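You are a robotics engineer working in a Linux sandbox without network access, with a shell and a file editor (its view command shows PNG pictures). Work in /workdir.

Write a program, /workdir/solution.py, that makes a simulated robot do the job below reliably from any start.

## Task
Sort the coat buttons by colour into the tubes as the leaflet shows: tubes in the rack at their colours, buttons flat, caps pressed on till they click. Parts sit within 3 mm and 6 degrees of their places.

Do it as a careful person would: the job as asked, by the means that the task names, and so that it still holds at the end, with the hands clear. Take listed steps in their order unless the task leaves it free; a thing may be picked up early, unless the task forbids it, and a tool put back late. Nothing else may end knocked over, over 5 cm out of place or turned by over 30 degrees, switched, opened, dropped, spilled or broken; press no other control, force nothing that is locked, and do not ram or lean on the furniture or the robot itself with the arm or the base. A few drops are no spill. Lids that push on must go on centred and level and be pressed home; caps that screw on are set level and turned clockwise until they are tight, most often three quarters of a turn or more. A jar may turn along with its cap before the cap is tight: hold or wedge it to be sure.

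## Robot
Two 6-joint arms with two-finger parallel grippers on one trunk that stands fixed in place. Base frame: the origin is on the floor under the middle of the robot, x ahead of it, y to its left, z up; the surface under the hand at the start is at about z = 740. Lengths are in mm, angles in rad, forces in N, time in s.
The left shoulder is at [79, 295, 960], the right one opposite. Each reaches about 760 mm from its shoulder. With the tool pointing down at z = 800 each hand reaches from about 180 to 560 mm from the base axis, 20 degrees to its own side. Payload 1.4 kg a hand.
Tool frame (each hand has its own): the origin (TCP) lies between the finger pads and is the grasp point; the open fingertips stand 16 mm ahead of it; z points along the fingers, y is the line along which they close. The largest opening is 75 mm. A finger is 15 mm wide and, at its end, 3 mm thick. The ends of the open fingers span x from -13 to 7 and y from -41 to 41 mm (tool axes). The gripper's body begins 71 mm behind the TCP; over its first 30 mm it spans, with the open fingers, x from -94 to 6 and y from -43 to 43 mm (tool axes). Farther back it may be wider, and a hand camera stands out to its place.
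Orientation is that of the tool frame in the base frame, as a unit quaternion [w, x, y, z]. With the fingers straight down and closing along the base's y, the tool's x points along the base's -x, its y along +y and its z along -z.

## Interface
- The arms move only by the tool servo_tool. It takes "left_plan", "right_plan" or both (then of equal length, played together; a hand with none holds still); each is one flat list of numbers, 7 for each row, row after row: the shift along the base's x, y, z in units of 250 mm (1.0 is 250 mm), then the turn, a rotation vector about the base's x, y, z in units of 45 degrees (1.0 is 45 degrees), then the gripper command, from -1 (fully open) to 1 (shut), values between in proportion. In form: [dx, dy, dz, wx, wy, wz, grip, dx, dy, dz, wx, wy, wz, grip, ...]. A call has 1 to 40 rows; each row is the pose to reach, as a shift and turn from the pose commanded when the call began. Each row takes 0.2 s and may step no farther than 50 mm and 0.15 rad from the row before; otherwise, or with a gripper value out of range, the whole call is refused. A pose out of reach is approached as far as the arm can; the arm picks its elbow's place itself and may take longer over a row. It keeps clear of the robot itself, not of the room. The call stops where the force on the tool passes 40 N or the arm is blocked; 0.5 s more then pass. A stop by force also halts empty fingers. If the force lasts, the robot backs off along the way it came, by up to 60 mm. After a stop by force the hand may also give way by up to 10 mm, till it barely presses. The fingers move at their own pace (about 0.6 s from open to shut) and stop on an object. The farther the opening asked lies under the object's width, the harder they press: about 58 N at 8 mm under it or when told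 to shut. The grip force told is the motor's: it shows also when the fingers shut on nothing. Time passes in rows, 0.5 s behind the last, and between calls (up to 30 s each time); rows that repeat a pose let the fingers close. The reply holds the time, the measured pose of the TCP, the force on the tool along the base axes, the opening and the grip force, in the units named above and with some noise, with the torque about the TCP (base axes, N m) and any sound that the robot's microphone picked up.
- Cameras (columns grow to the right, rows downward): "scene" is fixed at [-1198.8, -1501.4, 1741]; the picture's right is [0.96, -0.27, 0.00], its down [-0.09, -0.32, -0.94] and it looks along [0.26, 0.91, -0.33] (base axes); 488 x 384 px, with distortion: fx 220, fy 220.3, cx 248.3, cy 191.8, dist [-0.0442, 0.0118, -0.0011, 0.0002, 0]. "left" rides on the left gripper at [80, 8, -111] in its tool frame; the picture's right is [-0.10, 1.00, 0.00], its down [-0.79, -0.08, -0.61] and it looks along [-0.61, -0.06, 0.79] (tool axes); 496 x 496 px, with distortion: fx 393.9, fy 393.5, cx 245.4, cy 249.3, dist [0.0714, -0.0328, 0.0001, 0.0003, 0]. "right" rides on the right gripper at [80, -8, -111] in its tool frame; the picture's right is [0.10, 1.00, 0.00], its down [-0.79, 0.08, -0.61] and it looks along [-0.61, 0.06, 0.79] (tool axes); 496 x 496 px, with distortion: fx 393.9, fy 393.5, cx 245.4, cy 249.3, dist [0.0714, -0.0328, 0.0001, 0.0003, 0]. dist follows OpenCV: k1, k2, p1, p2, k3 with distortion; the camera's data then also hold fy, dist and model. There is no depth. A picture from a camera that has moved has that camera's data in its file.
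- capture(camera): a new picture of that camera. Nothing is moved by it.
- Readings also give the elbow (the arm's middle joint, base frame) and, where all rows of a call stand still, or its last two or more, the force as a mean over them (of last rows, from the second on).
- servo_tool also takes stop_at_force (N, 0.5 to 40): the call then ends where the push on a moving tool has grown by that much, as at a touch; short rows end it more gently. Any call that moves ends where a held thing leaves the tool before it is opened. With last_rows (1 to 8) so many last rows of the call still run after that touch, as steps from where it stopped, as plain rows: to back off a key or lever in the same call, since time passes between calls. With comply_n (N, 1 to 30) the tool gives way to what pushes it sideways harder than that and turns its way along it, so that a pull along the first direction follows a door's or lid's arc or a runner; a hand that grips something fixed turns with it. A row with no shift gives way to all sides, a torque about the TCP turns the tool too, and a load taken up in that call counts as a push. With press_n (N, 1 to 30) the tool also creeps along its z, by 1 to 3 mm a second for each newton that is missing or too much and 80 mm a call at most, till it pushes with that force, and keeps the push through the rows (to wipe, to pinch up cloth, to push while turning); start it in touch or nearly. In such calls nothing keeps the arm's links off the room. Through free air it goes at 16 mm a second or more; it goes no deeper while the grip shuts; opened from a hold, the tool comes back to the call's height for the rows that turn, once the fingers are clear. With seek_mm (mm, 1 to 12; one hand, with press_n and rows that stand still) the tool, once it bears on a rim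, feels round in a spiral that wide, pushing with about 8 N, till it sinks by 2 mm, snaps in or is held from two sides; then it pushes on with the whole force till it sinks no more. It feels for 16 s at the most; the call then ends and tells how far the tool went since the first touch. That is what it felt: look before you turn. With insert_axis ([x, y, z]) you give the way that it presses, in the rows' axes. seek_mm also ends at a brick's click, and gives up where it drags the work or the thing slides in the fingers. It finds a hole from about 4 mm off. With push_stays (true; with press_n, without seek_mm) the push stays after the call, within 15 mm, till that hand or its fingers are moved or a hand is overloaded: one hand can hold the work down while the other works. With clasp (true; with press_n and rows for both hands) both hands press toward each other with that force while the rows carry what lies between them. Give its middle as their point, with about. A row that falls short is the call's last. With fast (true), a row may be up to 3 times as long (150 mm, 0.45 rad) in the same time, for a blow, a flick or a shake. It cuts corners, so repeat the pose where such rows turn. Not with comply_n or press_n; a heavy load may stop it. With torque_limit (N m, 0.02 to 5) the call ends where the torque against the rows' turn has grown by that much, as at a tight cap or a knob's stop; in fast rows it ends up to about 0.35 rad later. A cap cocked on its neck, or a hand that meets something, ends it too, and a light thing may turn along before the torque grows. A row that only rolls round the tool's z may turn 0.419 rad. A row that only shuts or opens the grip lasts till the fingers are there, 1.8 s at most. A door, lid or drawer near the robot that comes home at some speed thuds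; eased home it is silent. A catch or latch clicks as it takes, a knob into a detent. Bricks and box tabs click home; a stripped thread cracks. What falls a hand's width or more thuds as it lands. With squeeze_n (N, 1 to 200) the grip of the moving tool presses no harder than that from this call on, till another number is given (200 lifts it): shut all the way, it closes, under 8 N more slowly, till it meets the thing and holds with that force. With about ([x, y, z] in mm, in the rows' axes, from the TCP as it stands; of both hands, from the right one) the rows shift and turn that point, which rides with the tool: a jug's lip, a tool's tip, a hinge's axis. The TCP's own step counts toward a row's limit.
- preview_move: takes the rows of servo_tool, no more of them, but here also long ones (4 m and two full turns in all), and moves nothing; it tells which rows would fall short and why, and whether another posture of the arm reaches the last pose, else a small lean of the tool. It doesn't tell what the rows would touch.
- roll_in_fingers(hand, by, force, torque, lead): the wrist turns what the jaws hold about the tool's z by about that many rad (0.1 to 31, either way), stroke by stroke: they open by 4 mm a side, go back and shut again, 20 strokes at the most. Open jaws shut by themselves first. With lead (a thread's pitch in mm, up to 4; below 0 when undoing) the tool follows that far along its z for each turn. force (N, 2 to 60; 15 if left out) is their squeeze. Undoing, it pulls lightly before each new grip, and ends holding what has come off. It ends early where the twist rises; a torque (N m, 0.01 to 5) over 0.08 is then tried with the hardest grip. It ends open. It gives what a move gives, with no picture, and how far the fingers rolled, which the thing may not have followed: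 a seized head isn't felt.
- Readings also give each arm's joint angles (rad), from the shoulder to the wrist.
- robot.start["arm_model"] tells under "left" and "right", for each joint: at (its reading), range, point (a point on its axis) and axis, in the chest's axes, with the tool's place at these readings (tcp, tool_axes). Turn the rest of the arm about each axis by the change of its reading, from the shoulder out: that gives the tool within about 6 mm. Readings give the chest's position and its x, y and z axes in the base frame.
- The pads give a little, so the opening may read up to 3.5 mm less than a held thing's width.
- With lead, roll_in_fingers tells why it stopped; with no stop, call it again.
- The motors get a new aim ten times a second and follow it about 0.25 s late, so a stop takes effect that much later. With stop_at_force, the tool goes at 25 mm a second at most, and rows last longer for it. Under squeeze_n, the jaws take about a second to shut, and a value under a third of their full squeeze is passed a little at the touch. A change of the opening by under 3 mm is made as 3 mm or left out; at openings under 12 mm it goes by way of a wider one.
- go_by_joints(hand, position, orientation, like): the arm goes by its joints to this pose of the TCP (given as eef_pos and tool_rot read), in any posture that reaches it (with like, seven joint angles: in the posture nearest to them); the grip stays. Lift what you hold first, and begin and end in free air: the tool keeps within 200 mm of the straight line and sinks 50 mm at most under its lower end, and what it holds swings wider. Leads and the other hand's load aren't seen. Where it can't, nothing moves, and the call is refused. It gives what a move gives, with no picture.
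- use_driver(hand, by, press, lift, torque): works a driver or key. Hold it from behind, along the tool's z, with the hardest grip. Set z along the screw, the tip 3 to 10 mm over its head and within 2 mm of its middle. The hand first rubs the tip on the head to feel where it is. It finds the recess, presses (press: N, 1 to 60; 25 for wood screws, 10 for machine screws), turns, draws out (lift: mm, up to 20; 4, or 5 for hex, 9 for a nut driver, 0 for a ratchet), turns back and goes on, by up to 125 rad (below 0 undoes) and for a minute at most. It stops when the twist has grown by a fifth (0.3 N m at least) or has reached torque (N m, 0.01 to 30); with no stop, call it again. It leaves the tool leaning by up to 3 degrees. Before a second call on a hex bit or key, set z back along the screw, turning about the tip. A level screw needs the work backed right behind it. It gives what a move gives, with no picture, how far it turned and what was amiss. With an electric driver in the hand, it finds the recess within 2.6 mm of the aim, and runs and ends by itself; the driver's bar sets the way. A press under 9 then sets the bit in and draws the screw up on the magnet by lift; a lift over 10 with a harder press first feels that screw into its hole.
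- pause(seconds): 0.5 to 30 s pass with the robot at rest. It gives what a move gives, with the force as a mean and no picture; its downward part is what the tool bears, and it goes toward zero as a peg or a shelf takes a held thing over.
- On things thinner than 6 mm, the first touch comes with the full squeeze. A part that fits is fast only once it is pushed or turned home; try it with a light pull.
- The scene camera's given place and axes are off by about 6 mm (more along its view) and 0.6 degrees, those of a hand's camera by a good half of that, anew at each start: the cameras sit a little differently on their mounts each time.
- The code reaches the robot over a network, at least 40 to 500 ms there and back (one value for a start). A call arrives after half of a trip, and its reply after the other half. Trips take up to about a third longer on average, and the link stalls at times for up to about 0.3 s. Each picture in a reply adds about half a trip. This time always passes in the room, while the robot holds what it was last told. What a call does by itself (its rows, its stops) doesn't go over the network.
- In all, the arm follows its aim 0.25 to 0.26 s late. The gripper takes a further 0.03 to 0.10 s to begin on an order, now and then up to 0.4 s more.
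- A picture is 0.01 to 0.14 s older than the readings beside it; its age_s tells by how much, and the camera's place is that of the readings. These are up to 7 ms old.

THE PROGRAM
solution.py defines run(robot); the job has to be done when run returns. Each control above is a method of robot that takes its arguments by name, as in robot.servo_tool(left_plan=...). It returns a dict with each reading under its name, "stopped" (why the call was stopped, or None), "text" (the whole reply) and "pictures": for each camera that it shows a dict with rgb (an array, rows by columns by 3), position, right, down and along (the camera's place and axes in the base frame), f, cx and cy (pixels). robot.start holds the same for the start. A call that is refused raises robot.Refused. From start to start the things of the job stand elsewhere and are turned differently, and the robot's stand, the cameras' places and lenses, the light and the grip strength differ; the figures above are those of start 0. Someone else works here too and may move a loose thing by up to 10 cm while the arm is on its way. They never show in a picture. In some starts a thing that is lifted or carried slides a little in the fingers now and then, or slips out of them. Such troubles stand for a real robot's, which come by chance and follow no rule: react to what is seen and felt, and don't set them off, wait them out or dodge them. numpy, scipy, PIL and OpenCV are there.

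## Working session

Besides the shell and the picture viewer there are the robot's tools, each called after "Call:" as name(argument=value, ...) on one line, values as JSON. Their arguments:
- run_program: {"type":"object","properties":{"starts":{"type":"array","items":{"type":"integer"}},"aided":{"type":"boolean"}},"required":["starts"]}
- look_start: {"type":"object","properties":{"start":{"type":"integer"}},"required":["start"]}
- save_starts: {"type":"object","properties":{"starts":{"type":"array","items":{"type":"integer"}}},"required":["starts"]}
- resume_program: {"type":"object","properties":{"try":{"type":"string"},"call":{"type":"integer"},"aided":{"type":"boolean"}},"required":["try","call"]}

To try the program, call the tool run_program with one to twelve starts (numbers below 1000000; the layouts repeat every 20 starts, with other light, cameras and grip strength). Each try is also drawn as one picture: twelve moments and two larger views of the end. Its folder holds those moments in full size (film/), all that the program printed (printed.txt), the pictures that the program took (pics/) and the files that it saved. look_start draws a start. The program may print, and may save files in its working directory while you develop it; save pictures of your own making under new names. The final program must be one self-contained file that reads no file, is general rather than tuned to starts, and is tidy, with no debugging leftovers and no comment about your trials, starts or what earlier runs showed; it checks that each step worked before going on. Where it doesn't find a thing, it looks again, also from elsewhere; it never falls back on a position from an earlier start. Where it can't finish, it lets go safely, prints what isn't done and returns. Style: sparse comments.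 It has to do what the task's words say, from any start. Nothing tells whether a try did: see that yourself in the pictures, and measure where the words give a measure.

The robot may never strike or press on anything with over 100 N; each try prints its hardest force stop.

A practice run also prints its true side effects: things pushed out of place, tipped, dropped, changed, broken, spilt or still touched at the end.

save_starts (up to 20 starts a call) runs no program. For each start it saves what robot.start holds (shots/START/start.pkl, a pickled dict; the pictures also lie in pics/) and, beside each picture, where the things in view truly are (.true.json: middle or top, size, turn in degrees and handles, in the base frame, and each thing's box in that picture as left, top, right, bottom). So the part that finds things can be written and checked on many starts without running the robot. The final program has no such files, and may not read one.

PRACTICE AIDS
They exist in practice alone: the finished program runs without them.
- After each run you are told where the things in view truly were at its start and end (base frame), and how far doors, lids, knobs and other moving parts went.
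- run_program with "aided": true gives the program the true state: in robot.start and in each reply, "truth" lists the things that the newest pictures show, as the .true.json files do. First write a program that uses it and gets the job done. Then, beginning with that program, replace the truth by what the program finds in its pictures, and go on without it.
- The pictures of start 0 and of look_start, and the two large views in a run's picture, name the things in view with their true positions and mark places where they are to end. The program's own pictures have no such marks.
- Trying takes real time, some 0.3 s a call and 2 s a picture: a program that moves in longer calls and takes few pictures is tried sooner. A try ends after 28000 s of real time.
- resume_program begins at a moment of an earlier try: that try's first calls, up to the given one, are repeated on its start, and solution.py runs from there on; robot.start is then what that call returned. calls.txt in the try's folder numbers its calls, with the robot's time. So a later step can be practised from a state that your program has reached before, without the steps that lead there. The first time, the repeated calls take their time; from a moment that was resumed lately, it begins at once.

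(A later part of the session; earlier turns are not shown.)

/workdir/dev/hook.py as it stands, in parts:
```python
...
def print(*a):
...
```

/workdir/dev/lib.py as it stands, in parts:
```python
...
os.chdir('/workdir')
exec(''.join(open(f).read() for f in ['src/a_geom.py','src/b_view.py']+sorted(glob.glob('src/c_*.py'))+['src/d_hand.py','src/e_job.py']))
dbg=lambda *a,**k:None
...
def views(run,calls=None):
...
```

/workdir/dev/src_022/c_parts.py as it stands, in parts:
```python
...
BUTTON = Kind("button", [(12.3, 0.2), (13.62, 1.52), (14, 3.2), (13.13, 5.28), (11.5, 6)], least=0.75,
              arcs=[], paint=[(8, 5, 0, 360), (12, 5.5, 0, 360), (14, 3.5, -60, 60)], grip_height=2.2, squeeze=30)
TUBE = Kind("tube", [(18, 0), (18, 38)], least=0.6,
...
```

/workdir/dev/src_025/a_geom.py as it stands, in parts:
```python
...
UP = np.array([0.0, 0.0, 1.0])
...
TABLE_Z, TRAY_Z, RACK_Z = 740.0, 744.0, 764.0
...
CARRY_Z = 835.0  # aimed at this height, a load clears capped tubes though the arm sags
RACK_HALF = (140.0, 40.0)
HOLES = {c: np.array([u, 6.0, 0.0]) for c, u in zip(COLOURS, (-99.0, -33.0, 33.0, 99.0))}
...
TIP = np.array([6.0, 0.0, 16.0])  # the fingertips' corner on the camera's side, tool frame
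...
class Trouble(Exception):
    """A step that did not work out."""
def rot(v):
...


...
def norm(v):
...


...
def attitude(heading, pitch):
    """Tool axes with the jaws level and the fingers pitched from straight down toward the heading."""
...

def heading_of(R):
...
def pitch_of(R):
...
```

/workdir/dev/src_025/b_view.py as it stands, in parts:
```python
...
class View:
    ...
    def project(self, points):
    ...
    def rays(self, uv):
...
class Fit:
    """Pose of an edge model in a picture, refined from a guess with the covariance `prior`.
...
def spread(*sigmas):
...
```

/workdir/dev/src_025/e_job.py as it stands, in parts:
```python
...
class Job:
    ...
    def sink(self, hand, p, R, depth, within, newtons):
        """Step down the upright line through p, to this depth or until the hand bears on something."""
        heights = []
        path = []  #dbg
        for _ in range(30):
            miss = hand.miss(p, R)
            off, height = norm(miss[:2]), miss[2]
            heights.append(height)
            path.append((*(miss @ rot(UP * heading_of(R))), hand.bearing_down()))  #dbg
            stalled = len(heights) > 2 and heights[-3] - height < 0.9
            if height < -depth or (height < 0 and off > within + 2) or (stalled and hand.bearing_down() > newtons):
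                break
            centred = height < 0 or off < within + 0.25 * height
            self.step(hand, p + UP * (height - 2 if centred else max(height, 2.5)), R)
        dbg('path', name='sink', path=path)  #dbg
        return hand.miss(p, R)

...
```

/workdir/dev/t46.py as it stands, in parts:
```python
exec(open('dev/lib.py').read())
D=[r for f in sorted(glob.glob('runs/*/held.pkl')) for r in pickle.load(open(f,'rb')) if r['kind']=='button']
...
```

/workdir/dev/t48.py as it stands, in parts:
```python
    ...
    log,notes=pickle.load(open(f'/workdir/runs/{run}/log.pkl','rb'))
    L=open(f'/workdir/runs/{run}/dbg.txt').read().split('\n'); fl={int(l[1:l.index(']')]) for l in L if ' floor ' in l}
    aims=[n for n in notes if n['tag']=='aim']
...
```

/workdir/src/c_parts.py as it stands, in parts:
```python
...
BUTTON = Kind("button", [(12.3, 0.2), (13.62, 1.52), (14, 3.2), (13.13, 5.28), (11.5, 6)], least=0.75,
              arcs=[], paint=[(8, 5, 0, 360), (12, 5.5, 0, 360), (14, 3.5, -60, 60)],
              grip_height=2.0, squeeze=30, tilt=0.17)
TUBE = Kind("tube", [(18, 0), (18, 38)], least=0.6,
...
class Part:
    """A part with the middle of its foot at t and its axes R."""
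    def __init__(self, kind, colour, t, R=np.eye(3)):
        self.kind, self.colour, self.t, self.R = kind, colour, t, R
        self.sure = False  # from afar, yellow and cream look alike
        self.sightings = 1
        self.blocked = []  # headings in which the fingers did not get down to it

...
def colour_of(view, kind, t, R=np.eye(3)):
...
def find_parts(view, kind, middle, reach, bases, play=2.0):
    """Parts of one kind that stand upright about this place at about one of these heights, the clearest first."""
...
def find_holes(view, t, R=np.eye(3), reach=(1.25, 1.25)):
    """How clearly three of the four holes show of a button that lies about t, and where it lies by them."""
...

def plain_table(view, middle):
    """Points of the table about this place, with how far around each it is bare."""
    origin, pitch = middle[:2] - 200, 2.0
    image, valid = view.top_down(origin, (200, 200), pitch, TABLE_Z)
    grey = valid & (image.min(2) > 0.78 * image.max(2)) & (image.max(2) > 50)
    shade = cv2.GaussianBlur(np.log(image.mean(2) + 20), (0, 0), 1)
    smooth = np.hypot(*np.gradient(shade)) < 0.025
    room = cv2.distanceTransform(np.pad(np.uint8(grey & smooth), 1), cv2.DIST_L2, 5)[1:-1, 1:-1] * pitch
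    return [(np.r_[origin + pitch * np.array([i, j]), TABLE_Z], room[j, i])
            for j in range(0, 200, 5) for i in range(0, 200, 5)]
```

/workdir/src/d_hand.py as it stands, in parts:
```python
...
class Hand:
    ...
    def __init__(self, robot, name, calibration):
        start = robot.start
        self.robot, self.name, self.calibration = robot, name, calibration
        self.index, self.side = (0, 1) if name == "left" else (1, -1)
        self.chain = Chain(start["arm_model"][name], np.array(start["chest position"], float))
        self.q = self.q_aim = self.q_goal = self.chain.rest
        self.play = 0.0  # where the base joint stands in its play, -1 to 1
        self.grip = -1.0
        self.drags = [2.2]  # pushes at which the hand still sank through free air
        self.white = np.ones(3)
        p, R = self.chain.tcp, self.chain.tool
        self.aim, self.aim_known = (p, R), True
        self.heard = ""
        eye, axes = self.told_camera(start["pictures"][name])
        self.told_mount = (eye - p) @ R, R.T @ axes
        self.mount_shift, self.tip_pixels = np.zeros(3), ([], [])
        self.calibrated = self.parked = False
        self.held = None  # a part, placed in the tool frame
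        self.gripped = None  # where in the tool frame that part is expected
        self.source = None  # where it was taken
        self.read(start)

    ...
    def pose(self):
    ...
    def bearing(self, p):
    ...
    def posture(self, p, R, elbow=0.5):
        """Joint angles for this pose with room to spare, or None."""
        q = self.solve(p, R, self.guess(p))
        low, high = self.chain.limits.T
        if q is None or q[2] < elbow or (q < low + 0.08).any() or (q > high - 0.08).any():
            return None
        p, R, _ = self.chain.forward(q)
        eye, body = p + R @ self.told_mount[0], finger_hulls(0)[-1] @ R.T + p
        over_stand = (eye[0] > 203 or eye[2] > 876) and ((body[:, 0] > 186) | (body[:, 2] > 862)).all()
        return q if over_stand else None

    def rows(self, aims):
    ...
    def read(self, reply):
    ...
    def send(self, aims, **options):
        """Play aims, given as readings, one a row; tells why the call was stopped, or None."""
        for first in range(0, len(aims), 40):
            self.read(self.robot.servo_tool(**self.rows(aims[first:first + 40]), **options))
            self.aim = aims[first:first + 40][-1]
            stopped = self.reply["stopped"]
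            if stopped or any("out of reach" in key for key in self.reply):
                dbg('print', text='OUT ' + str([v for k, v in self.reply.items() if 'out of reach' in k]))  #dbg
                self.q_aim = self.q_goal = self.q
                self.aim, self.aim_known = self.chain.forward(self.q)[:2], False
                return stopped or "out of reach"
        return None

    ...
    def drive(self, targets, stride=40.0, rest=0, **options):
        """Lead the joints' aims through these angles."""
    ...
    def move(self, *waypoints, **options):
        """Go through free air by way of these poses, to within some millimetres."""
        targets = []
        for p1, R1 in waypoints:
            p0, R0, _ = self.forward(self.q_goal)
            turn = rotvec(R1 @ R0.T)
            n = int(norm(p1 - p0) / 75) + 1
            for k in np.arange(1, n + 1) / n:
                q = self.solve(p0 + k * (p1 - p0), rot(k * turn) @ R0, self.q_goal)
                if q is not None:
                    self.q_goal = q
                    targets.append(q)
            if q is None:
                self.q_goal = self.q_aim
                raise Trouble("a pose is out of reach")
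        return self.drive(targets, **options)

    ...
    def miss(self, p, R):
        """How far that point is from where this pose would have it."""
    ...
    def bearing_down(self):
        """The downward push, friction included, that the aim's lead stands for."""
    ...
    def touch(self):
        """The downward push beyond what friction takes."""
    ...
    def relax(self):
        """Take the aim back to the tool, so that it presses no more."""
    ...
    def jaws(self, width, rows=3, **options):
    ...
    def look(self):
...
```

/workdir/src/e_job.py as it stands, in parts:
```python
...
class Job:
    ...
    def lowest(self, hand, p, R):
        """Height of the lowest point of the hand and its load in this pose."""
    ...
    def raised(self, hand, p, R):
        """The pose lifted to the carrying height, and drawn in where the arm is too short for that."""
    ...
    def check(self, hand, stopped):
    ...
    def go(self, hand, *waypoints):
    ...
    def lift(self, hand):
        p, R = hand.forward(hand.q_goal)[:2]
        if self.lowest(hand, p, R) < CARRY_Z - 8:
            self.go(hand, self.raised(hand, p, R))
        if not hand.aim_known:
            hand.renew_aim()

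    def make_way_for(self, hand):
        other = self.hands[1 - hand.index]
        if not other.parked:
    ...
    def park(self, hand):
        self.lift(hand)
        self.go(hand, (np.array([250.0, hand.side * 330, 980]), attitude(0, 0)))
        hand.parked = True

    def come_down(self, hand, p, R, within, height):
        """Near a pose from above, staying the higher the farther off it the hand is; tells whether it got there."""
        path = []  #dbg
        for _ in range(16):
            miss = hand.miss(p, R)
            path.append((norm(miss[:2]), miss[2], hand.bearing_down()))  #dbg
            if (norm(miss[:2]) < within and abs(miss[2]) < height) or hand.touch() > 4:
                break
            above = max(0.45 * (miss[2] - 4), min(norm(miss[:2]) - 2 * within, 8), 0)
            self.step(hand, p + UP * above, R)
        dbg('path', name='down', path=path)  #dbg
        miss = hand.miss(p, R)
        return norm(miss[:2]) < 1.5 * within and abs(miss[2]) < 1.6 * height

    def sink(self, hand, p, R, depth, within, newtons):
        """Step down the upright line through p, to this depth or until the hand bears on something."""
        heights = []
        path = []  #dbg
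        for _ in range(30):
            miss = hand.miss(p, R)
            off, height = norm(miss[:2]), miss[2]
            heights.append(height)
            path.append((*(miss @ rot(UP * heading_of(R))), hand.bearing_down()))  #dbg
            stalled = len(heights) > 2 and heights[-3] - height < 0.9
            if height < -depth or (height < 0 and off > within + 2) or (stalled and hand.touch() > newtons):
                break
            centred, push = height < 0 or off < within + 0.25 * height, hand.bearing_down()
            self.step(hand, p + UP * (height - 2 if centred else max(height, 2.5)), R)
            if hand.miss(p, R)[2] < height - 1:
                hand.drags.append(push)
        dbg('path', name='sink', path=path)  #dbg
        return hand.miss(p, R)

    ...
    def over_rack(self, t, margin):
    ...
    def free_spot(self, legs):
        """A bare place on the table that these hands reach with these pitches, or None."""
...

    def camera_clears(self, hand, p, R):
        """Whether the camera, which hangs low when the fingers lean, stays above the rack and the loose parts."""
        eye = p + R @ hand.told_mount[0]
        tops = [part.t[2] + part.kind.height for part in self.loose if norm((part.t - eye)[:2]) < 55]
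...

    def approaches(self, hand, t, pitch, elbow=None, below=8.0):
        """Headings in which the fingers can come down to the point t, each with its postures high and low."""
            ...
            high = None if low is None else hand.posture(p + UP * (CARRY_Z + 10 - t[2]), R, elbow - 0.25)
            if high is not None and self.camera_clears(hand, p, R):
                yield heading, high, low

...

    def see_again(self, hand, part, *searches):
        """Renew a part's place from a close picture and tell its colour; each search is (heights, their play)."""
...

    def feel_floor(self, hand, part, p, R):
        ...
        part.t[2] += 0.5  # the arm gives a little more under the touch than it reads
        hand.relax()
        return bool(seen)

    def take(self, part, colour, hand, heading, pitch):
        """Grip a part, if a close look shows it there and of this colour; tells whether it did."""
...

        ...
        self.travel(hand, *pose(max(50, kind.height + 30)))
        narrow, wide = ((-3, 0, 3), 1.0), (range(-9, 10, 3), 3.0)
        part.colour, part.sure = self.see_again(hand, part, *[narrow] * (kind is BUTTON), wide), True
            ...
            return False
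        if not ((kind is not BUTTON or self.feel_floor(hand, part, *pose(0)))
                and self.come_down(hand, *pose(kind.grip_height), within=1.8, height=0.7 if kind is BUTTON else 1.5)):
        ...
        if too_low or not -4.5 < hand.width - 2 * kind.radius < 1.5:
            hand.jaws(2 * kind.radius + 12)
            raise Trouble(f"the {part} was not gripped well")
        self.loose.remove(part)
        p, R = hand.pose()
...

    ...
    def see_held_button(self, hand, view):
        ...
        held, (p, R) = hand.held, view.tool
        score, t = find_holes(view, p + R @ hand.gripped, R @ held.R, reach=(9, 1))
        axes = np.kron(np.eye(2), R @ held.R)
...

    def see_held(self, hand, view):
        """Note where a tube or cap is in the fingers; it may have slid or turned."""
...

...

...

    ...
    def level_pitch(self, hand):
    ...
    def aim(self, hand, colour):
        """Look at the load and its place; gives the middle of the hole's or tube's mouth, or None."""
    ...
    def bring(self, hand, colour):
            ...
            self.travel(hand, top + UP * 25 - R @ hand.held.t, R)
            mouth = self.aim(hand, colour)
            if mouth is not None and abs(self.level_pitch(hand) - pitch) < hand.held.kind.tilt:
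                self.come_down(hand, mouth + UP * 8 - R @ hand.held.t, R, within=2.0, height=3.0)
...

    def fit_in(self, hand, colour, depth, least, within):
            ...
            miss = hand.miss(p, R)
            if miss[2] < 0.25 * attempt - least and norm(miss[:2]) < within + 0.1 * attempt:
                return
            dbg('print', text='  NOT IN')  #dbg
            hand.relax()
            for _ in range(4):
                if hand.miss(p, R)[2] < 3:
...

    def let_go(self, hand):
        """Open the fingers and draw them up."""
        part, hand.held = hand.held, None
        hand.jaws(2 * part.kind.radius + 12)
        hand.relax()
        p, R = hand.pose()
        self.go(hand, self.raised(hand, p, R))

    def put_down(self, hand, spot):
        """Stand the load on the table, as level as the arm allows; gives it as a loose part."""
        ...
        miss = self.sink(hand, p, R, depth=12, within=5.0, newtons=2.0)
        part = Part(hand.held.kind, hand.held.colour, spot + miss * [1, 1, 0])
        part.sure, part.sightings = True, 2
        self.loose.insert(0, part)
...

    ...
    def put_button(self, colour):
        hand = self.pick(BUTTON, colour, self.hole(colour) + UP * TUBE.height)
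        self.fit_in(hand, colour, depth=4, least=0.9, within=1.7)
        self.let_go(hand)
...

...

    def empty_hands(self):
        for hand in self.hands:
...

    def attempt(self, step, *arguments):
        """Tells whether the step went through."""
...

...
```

```bash
cd /workdir && cat > dev/t50.py <<'EOF'
exec(open('dev/lib.py').read())
import re
out=[]
for run in sys.argv[1:]:
    L=open(f'runs/{run}/dbg.txt').read().split('\n'); calls=[]; k=0
    for l in L:
        if ' pick ' in l: k=0
        if re.search(r'see \w+ button',l): calls.append((int(l[1:l.index(']')]),k,l.split()[2],'GONE' in l)); k+=1
    V={v.call:v for v in views(run,[c[0] for c in calls])}
    for c,k,col,gone in calls:
        v=V[c]; p,R=v.tool; tip=p+R@[3,0,16]
        if k==2: z=p[2]+min(R[2]@TIP,R[2]@(TIP-[9,0,0]))
        else: z=744
        g=np.r_[tip[:2],z]
        s,t=find_holes(v,g,reach=(20,20))
        f=Fit(v,BUTTON.edges,t,np.eye(3),spread(.4,.4,.05,.01,.01,.01),1.7,faint=.55)
        s0,_=find_holes(v,t+rot(UP*heading_of(R))@[-32,0,0],reach=(12,12))
        o=find_parts(v,BUTTON,g,22,[z-3,z,z+3],1.)
        d=norm(v.project(o[0].t+UP*4)-v.project(f.t+UP*4)) if o else -1
        out.append((k,s,f.share,d,s0))
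        if s<.1 or d>3 or d<0 or colour_of(v,BUTTON,f.t)!=col: print(run,c,k,col,colour_of(v,BUTTON,f.t),'gone' if gone else '','s %.2f share %.2f d %.1f'%(s,f.share,d))
A=np.array(out)
for k in range(3): print(k,(A[:,0]==k).sum(),np.percentile(A[A[:,0]==k][:,1:],[2,50,98],axis=0).T.round(2).tolist())
EOF
time python3 dev/t50.py 027_start30 027_start23 027_start31 027_start34 027_start35 025_start20 025_start33 2>&1 | cut -c1-200 | tail -40
```

```text
027_start30 712 0 cream yellow  s 0.81 share 0.88 d 0.6
027_start30 1026 1 cream cream  s 0.69 share 0.32 d 3.9
027_start30 1137 1 cream cream  s 0.69 share 0.31 d 8.5
027_start30 1175 0 cream cream  s 0.03 share 0.08 d -1.0
027_start30 1179 1 cream cream  s 0.05 share 0.27 d 9.0
027_start30 1188 0 cream cream gone s 0.02 share 0.09 d -1.0
025_start20 756 0 cream cream  s 0.58 share 0.62 d 3.2
025_start33 369 0 blue blue  s 0.70 share 0.56 d 4.7
025_start33 508 0 blue blue  s 0.71 share 0.58 d 5.0
025_start33 511 1 blue blue  s 0.68 share 0.51 d 4.1
0 92 [[0.36, 0.71, 1.0], [0.45, 0.88, 1.0], [-0.12, 0.35, 3.49], [-0.01, 0.01, 0.08]]
1 87 [[0.34, 0.56, 0.76], [0.3, 0.8, 0.99], [0.07, 0.56, 5.31], [-0.02, 0.01, 0.06]]
2 84 [[0.3, 0.47, 0.67], [0.42, 0.86, 0.98], [0.08, 0.51, 1.94], [-0.01, 0.01, 0.06]]
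real	0m46.275s
user	1m24.373s
sys	0m1.204s
```

```bash
cd /workdir && cat > dev/t51.py <<'EOF'
exec(open('dev/lib.py').read())
V=views('027_start34',[123,168,171,252]); A=[];b=[]
for v in V:
    g=cv2.GaussianBlur(v.rgb.mean(2),(0,0),1); pts=[]
    for x in (380,420,460):
        col=g[60:220,x]; y=60+np.argmax(np.diff(col)); pts.append((x,y+.5))
    for r in v.rays(np.array(pts,float)): A.append([r[2],-r[0]]); b.append(r[2]*v.p[0]-r[0]*v.p[2])
    print(v.call,v.p,pts)
print(np.linalg.lstsq(np.array(A),np.array(b),rcond=None)[:2])
EOF
python3 dev/t51.py; python3 - <<'EOF'
import cv2,numpy as np
ims=[cv2.imread(f'/workdir/shots/{s}/pics/000_scene.png') for s in (0,3,7,11,14,16)]
print([i is None for i in ims])
ims=[cv2.resize(i[60:260,130:370],(440,367),interpolation=cv2.INTER_CUBIC) for i in ims if i is not None]
cv2.imwrite('/workdir/dev/m0.png',np.vstack([np.hstack(ims[:3]),np.hstack(ims[3:6])]))
EOF
```

```text
123 [ 128.85 -227.11  934.57] [(380, np.float64(123.5)), (420, np.float64(118.5)), (460, np.float64(112.5))]
168 [ 132.38 -227.61  934.75] [(380, np.float64(104.5)), (420, np.float64(98.5)), (460, np.float64(92.5))]
171 [ 135.15 -223.4   913.25] [(380, np.float64(140.5)), (420, np.float64(135.5)), (460, np.float64(129.5))]
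252 [ 131.57 -228.21  934.27] [(380, np.float64(103.5)), (420, np.float64(98.5)), (460, np.float64(92.5))]
(array([158.52, 862.23]), array([0.26]))
[False, False, False, False, False, False]
```

View /workdir/dev/m0.png

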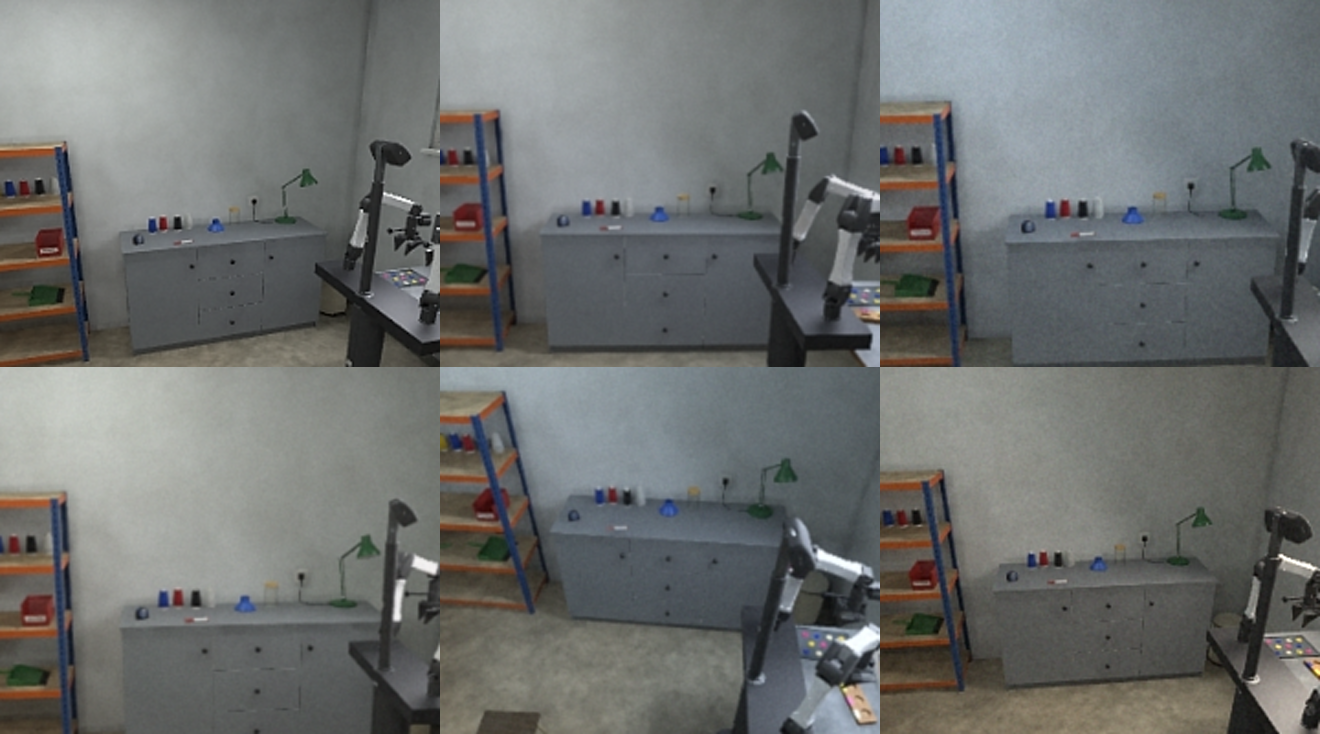

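```bash
cd /workdir && python3 - <<'EOF'
def sub(f,a,b):
    s=open(f).read(); assert s.count(a)==1,(f,a,s.count(a)); open(f,'w').write(s.replace(a,b))
def between(f,a,b,new):
    s=open(f).read(); i=s.index(a); j=s.index(b,i); open(f,'w').write(s[:i]+new+s[j:])
f='src/a_geom.py'
sub(f,'RACK_HALF =','STAND_X, STAND_Z = 172.0, 852.0  # front edge of the beam that carries the arms\nRACK_HALF =')
f='src/d_hand.py'
sub(f,'self.drags = [2.2]  #','self.drags = [2.2] * 6  #')
sub(f,'''        self.grip = -1.0
''','''        self.grip = -1.0
        self.strain = 0.0  # the way asked of it since it last moved
''')
sub(f,'''        over_stand = (eye[0] > 203 or eye[2] > 876) and ((body[:, 0] > 186) | (body[:, 2] > 862)).all()
        return q if over_stand else None
''','''        body_clear = ((body[:, 0] > STAND_X + 14) | (body[:, 2] > STAND_Z + 10)).all()
        return q if body_clear and (eye[0] > STAND_X + 31 or eye[2] > STAND_Z + 24) else None
''')
sub(f,'''        self.q_goal = q
        return self.drive([self.q_aim + change], stride)
''','''        self.q_goal, before = q, self.miss(p, R)
        stopped = self.drive([self.q_aim + change], stride)
        self.strain = 0.0 if norm(self.miss(p, R) - before) > 0.25 * norm(before) else self.strain + norm(before)
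        if self.strain > 32 and not stopped:
            return self.relax() or "it is caught"
        return stopped
''')
sub(f,'''        self.q_goal = self.q
        return self.drive([self.q], stride=12.0)''','''        self.q_goal, self.strain = self.q, 0.0
        return self.drive([self.q], stride=12.0)''')
f='src/c_parts.py'
sub(f,'''        self.sure = False''','''        self.base = t[2]  # the height of what it is taken to stand on
        self.sure = False''')
sub(f,'def plain_table','''def locate_button(view, t, R, reach):
    """The middle of the foot of a button that lies near t, in the plane of t; or None."""
    score, t = find_holes(view, t, R, reach)
    dbg('print', text=f'  holes {score:.2f}') if score < 0.2 else None  #dbg
    if score < 0.1:
        return None
    axes = np.kron(np.eye(2), R)
    return Fit(view, BUTTON.edges, t, R, axes @ spread(0.3, 0.3, 0.05, 0.01, 0.01, 0.01) @ axes.T, 1.7, faint=0.55).t


def plain_table''')
sub(f,'grip_height=2.0, squeeze=30','grip_height=2.2, squeeze=30')
f='src/e_job.py'
between(f,'    def see_again','    def take(','''    def see_again(self, hand, part):
        """Renew a part's place from a close picture and tell its colour; one that is gone is forgotten."""
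        view = hand.look()
        if part.kind is BUTTON:
            t = locate_button(view, part.t, np.eye(3), reach=(20, 20))
            colour = None if t is None else colour_of(view, BUTTON, t)
        else:
            found = find_parts(view, part.kind, part.t, 22, part.base + np.arange(-9, 10, 3), play=3.0)
            t, colour = (found[0].t, found[0].colour) if found else (None, None)
        dbg('print', text=f'  see {part} ' + (f'{colour} {t - part.t} z {t[2]:.1f}' if colour else 'GONE'))  #dbg
        if colour:
            part.t = t
        else:
            self.loose.remove(part)
        return colour

    def feel_floor(self, hand, part, p, R):
        """Touch down beside a button, as pictures don't tell its height finely enough; tells whether that worked."""
        for _ in range(3):
            self.come_down(hand, p + UP * 7, R, within=1.8, height=2.0)
            self.sink(hand, p, R, depth=11, within=2.0, newtons=2.0)
            if hand.touch() > 2.0:
                break
        floor, push = self.lowest(hand, *hand.pose()), hand.touch()
        dbg('print', text=f'  floor {floor - part.t[2]:.1f}')  #dbg
        if abs(floor - part.base) > 10:
            return False
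        part.t[2] = floor
        seen = self.see_again(hand, part)
        part.t[2] += 0.2 * push  # the arm gives a little more under the touch than it reads
        hand.relax()
        return bool(seen)

''')
between(f,'        narrow, wide =','        if not ((kind is not BUTTON or self.feel_floor','''        part.colour, part.sure = self.see_again(hand, part), True
        if part.colour != colour:
            return False
        self.come_down(hand, *pose(max(15, kind.height + 7)), within=2.5, height=3.5)
        if not self.see_again(hand, part):
            return False
''')
sub(f,'''            hand.jaws(2 * kind.radius + 12)
            raise Trouble(f"the {part} was not gripped well")''','''            hand.jaws(2 * kind.radius + 12)
            part.blocked = part.blocked[-1:] + [heading] * (not too_low)
            raise Trouble(f"the {part} was not gripped well")''')
between(f,'        score, t = find_holes(view, p + R @ hand.gripped','    def see_held(','''        t = locate_button(view, p + R @ hand.gripped, R @ held.R, reach=(9, 1))
        if t is not None:
            held.t = (t - p) @ R
        dbg('print', text=f'  held {(held.t - hand.gripped) @ held.R}')  #dbg

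''')
sub(f,'''            centred, push = height < 0 or off < within + 0.25 * height, hand.bearing_down()
''','''            centred = height < 0 or off < within + 0.25 * height
''')
sub(f,'''            if hand.miss(p, R)[2] < height - 1:
                hand.drags.append(push)
''','''            if hand.miss(p, R)[2] < height - 1.5:
                hand.drags.append(hand.bearing_down())
''')
sub(f,"or hand.touch() > 4:","or hand.touch() > 4.5:")
sub(f,'''            mouth = self.aim(hand, colour)
            if mouth is None or abs(self.level_pitch(hand) - pitch_of(R))''','''            hand.relax()
            mouth = self.aim(hand, colour)
            if mouth is None or abs(self.level_pitch(hand) - pitch_of(R))''')
sub(f,'''            if miss[2] < 0.25 * attempt - least and norm(miss[:2]) < within + 0.1 * attempt:
                return
            dbg('print', text='  NOT IN')  #dbg
            hand.relax()
''','''            if -miss[2] > least and norm(miss[:2]) < np.clip(0.9 - 0.55 * miss[2], 0.9, within) + 0.1 * attempt:
                return
            dbg('print', text='  NOT IN')  #dbg
''')
sub(f,"depth=4, least=0.9, within=1.7)","depth=4, least=-1.5, within=1.7)")
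between(f,'    def let_go','    def put_down','''    def let_go(self, hand):
        """Open the fingers and draw them up."""
        part, hand.held = hand.held, None
        hand.jaws(2 * part.kind.radius + 12)
        self.lift(hand)

''')
sub(f,'''        part = Part(hand.held.kind, hand.held.colour, spot + miss * [1, 1, 0])
''','''        hand.relax()
        part = Part(hand.held.kind, hand.held.colour, spot + miss * [1, 1, 0])
''')
sub(f,"(np.array([250.0, hand.side * 330, 980]), attitude(0, 0))","(np.array([200.0, hand.side * 450, 985]), attitude(hand.side * 0.8, 0))")
between(f,'    def camera_clears','    def approaches','''    def camera_clears(self, hand, p, R, t):
        """Whether the camera stays above the rack and the loose parts, and sees the point t past the stand."""
        eye = p + R @ hand.told_mount[0]
        tops = [part.t[2] + part.kind.height for part in self.loose if norm((part.t - eye)[:2]) < 55]
        in_sight = (t[0] - 22 - eye[0]) * (eye[2] - STAND_Z) > (STAND_X - eye[0]) * (eye[2] - t[2]) or eye[0] > STAND_X
        return in_sight and eye[2] - 35 > max(tops + [RACK_Z + 33 if self.over_rack(eye, 30) else TRAY_Z + 8])

''')
sub(f,"self.camera_clears(hand, p, R):","self.camera_clears(hand, p, R, t):")
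sub(f,'''        if self.lowest(hand, p, R) < CARRY_Z - 8:
            self.go(hand, self.raised(hand, p, R))
''','''        if self.lowest(hand, p, R) < CARRY_Z - 8:
            p, R = self.raised(hand, p, R)
            stopped = hand.move((p, R), rest=1)
            if stopped == "out of reach":
                stopped = hand.move((p - rot(UP * hand.bearing(p)) @ [30, 0, 0], R), rest=1)
            self.check(hand, stopped)
''')
between(f,'    def empty_hands','    def attempt','''    def put_aside(self, hand):
        spot = self.free_spot([(hand, max(0, self.level_pitch(hand)))])
        self.put_down(hand, hand.source if spot is None else spot)

    def lower_in_place(self, hand):
        hand.relax()
        p, R = hand.pose()
        self.sink(hand, p, R, depth=60, within=8.0, newtons=2.0)
        self.sink(hand, hand.pose()[0], R, depth=60, within=8.0, newtons=2.0)

    def empty_hands(self):
        """Put what is held on a bare spot, else back where it was taken, else on whatever is below it."""
        for hand in self.hands:
            for way, *arguments in ((self.put_aside,), (self.put_down, hand.source), (self.lower_in_place,)):
                if hand.held:
                    self.attempt(way, hand, *arguments)
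            if hand.held:
                self.let_go(hand)

''')
EOF
grep -n "def plan_all\|Job(" dev/plan.py | head -3; cat dev/plan.py | head -40; python3 dev/plan.py $(seq 0 19) 2>&1 | cut -c1-230 | tail -22
```

```text
6:    rb=Rb(); rb.start=pickle.load(open(f'shots/{s}/start.pkl','rb')); job=Job(rb); t0=time.time()
exec(open('dev/lay2.py').read().split("if __name__")[0])
import time
class Rb: pass
Job.make_way_for=lambda s,h:None; Hand.can_follow=lambda s,p:True
for s in map(int,sys.argv[1:]):
    rb=Rb(); rb.start=pickle.load(open(f'shots/{s}/start.pkl','rb')); job=Job(rb); t0=time.time()
    L=layout(s); t,Y=L['rack']; job.calibration.forget_rack(t,np.arctan2(Y[1,0],Y[0,0]))
    P={(k,c):Part(k,c,L[n][c]) for k,n in ((TUBE,'tubes'),(CAP,'caps')) for c in COLOURS}; job.loose=list(P.values())
    for p in job.loose: p.sightings=2
    def f(part,goal):
        pl=job.plan(part,goal); txt='--' if pl is None else f'{pl[0].name[0]}{np.degrees(pl[2]):.0f}'+(f'/{pl[1]-pl[0].bearing(part.t):.1f}' if abs(pl[1]-pl[0].bearing(part.t))>.1 else '')
        if pl is None or pl[2]>.5: txt+='('+','.join(f'{h.name[0]}{np.degrees(p):.0f}' for h,p in (job.easiest(x+UP*part.kind.grip_height) for x in (part.t,goal)))+')'
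        return txt
    out=[]
    for k,z in ((TUBE,0),(CAP,29)):
        for c in COLOURS: out.append(f(P[k,c],job.hole(c)+UP*z)); job.loose.remove(P[k,c])
        out.append('|')
    B=sorted(L['buttons'],key=lambda b:norm(b-job.left.chain.shoulder))
    for b in (B[0],B[-1]):
        for c in ('blue','cream'): out.append(f(Part(BUTTON,c,b),job.hole(c)+UP*38))
    out.append('|')
    for c in COLOURS:
        h,R,_=job.press_approach(job.hole(c)+UP*44); out.append(f'{h.name[0]}{np.degrees(pitch_of(R)):.0f}')
    print(s,' '.join(out),f'{time.time()-t0:.0f}s',flush=True)
Still running in the background as job /tmp/bash_jobs.1000/ea4defa70554 (pid 7895).
```

```bash
cat /tmp/bash_jobs.1000/ea4defa70554/stdout | tail -60; cat /tmp/bash_jobs.1000/ea4defa70554/stderr | tail; cd /workdir; wc src/*; ls; cat dev/mk.sh
```

```text
6:    rb=Rb(); rb.start=pickle.load(open(f'shots/{s}/start.pkl','rb')); job=Job(rb); t0=time.time()
exec(open('dev/lay2.py').read().split("if __name__")[0])
import time
class Rb: pass
Job.make_way_for=lambda s,h:None; Hand.can_follow=lambda s,p:True
for s in map(int,sys.argv[1:]):
    rb=Rb(); rb.start=pickle.load(open(f'shots/{s}/start.pkl','rb')); job=Job(rb); t0=time.time()
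    L=layout(s); t,Y=L['rack']; job.calibration.forget_rack(t,np.arctan2(Y[1,0],Y[0,0]))
    P={(k,c):Part(k,c,L[n][c]) for k,n in ((TUBE,'tubes'),(CAP,'caps')) for c in COLOURS}; job.loose=list(P.values())
    for p in job.loose: p.sightings=2
    def f(part,goal):
        pl=job.plan(part,goal); txt='--' if pl is None else f'{pl[0].name[0]}{np.degrees(pl[2]):.0f}'+(f'/{pl[1]-pl[0].bearing(part.t):.1f}' if abs(pl[1]-pl[0].bearing(part.t))>.1 else '')
        if pl is None or pl[2]>.5: txt+='('+','.join(f'{h.name[0]}{np.degrees(p):.0f}' for h,p in (job.easiest(x+UP*part.kind.grip_height) for x in (part.t,goal)))+')'
        return txt
    out=[]
    for k,z in ((TUBE,0),(CAP,29)):
        for c in COLOURS: out.append(f(P[k,c],job.hole(c)+UP*z)); job.loose.remove(P[k,c])
        out.append('|')
    B=sorted(L['buttons'],key=lambda b:norm(b-job.left.chain.shoulder))
    for b in (B[0],B[-1]):
        for c in ('blue','cream'): out.append(f(Part(BUTTON,c,b),job.hole(c)+UP*38))
    out.append('|')
    for c in COLOURS:
        h,R,_=job.press_approach(job.hole(c)+UP*44); out.append(f'{h.name[0]}{np.degrees(pitch_of(R)):.0f}')
    print(s,' '.join(out),f'{time.time()-t0:.0f}s',flush=True)
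0 r34(r5,l9) r28 r21 r16 | r34(r0,l9) r28 r21 r16 | l11 l32(l0,r16) l11 l32(l7,r16) | l9 l14 r21 r14 50s
1 r34(r0,l0) l11 r9 r0 | l32(r0,l0) r21 r9 r0 | l0 l0 l0 l0 | l9 l9 l9 l9 18s
2 r25 r30(r0,l2) r34(r30,l16) l34(r2,l28) | r25 r30(r30,l2) r34(r0,l16) r41(r16,l28) | l0 l28 l16 l28 | l9 l9 l14 l28 79s
3 r0 r0 r7 r0 | r0 r9 r0 r0 | l0 l21/-0.3 l5 l21 | r9 r9 r9 r9 8s
4 r21 r9 r23 r0 | r21 r23 r0 r9 | l11/0.9 l18/-0.9 l11 l18 | l9 r9 r9 r9 24s
5 r21 r11/0.6 r7 r2 | r21/0.6 r11 r7/1.5 r2 | l0 l23/-0.3 l0 l23 | l9 l9 r9 r9 19s
6 r14 r0 r28 r0 | r0 r25 r0 r11 | l0 r14 l2 l32(l2,r0) | r9 r9 r9 r9 18s
7 r25 r11/0.6 r0 r0 | r25 r11 r0/0.6 r0 | l0 l0 l0 l0 | l9 l9 l9 r9 11s
8 r0 r0 r11 r9 | r0 r9 r2 r9 | l0 l9/-0.3 l0 l9 | l9 l9 l9 r9 6s
9 r0 r0 r5 r14 | r0 r2 r5 r14 | l0 l25 l7 l25 | r9 r9 r9 r11 13s
10 r37(r18,l7) r32(r0,l16) r32(r32,l25) r25 | r37(r5,l9) r32(r32,l16) r28 r25 | l9 l34(l0,r25) l14 l34(l14,r25) | l9 l14 l23 r25 87s
11 r14 r2 r2 r0 | r14 r2 r0 r0 | l28 l14 l28 l14 | r11 r9 r9 r9 14s
12 r2 r9 r16 r25 | r2 r9 r16 r25 | l0 l30(l0,r25) l7 l30(l7,r25) | l9 l9 r16 r25 37s
13 r5 r5 r9 r14 | r5 r5 r9/0.6 r14 | l0 r21 l0 l32(l0,r14) | l9 r9 r9 r9 17s
14 r18 r16/1.8 r5 r0 | r18/0.6 r11 l41/-0.6(r-7,r5) r0 | l0/0.9 l16/1.2 l0 l16 | l9 l9 r9 r9 19s
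15 l23 l9 r9 r0 | r25 r14 r5 r0 | l14 l0 l14 l2 | l9 l9 l9 l9 15s
16 l23 l9 r11 r5 | l28 r21 r11/0.3 r5 | l0/0.3 l7/0.6 l0 l7 | l9 l9 l9 r9 18s
17 r34(r16,l2) r30(r0,l9) r30(r30,l18) r21 | r34(r0,l2) r30(r28,l9) r25 r21 | l2 l28 l5 l28 | l9 l9 l16 r21 70s
18 r25 r14 r14 r0 | r25 r14 r2 r0 | l30(l0,r25) l25 l30(l14,r25) l25 | r25 r11 r9 r9 49s
19 r16 r7 r5 r0 | r16 r9 r2 r0 | l11 r32(l0,r0) l11 r30(l0,r0) | l9 r9 r9 r9 22s
  103   470  3510 src/a_geom.py
  247  1731 11652 src/b_view.py
  177  1262  9149 src/c_parts.py
  318  1931 15001 src/d_hand.py
  704  4299 35674 src/e_job.py
 1549  9693 74986 total
__pycache__
dev
pics
runs
shots
solution.py
src
start0
#!/bin/bash
cd /workdir; cat src/a_geom.py src/b_view.py src/c_*.py src/d_hand.py src/e_job.py "$@" dev/hook.py > solution.py; python3 -m py_compile solution.py; date
```

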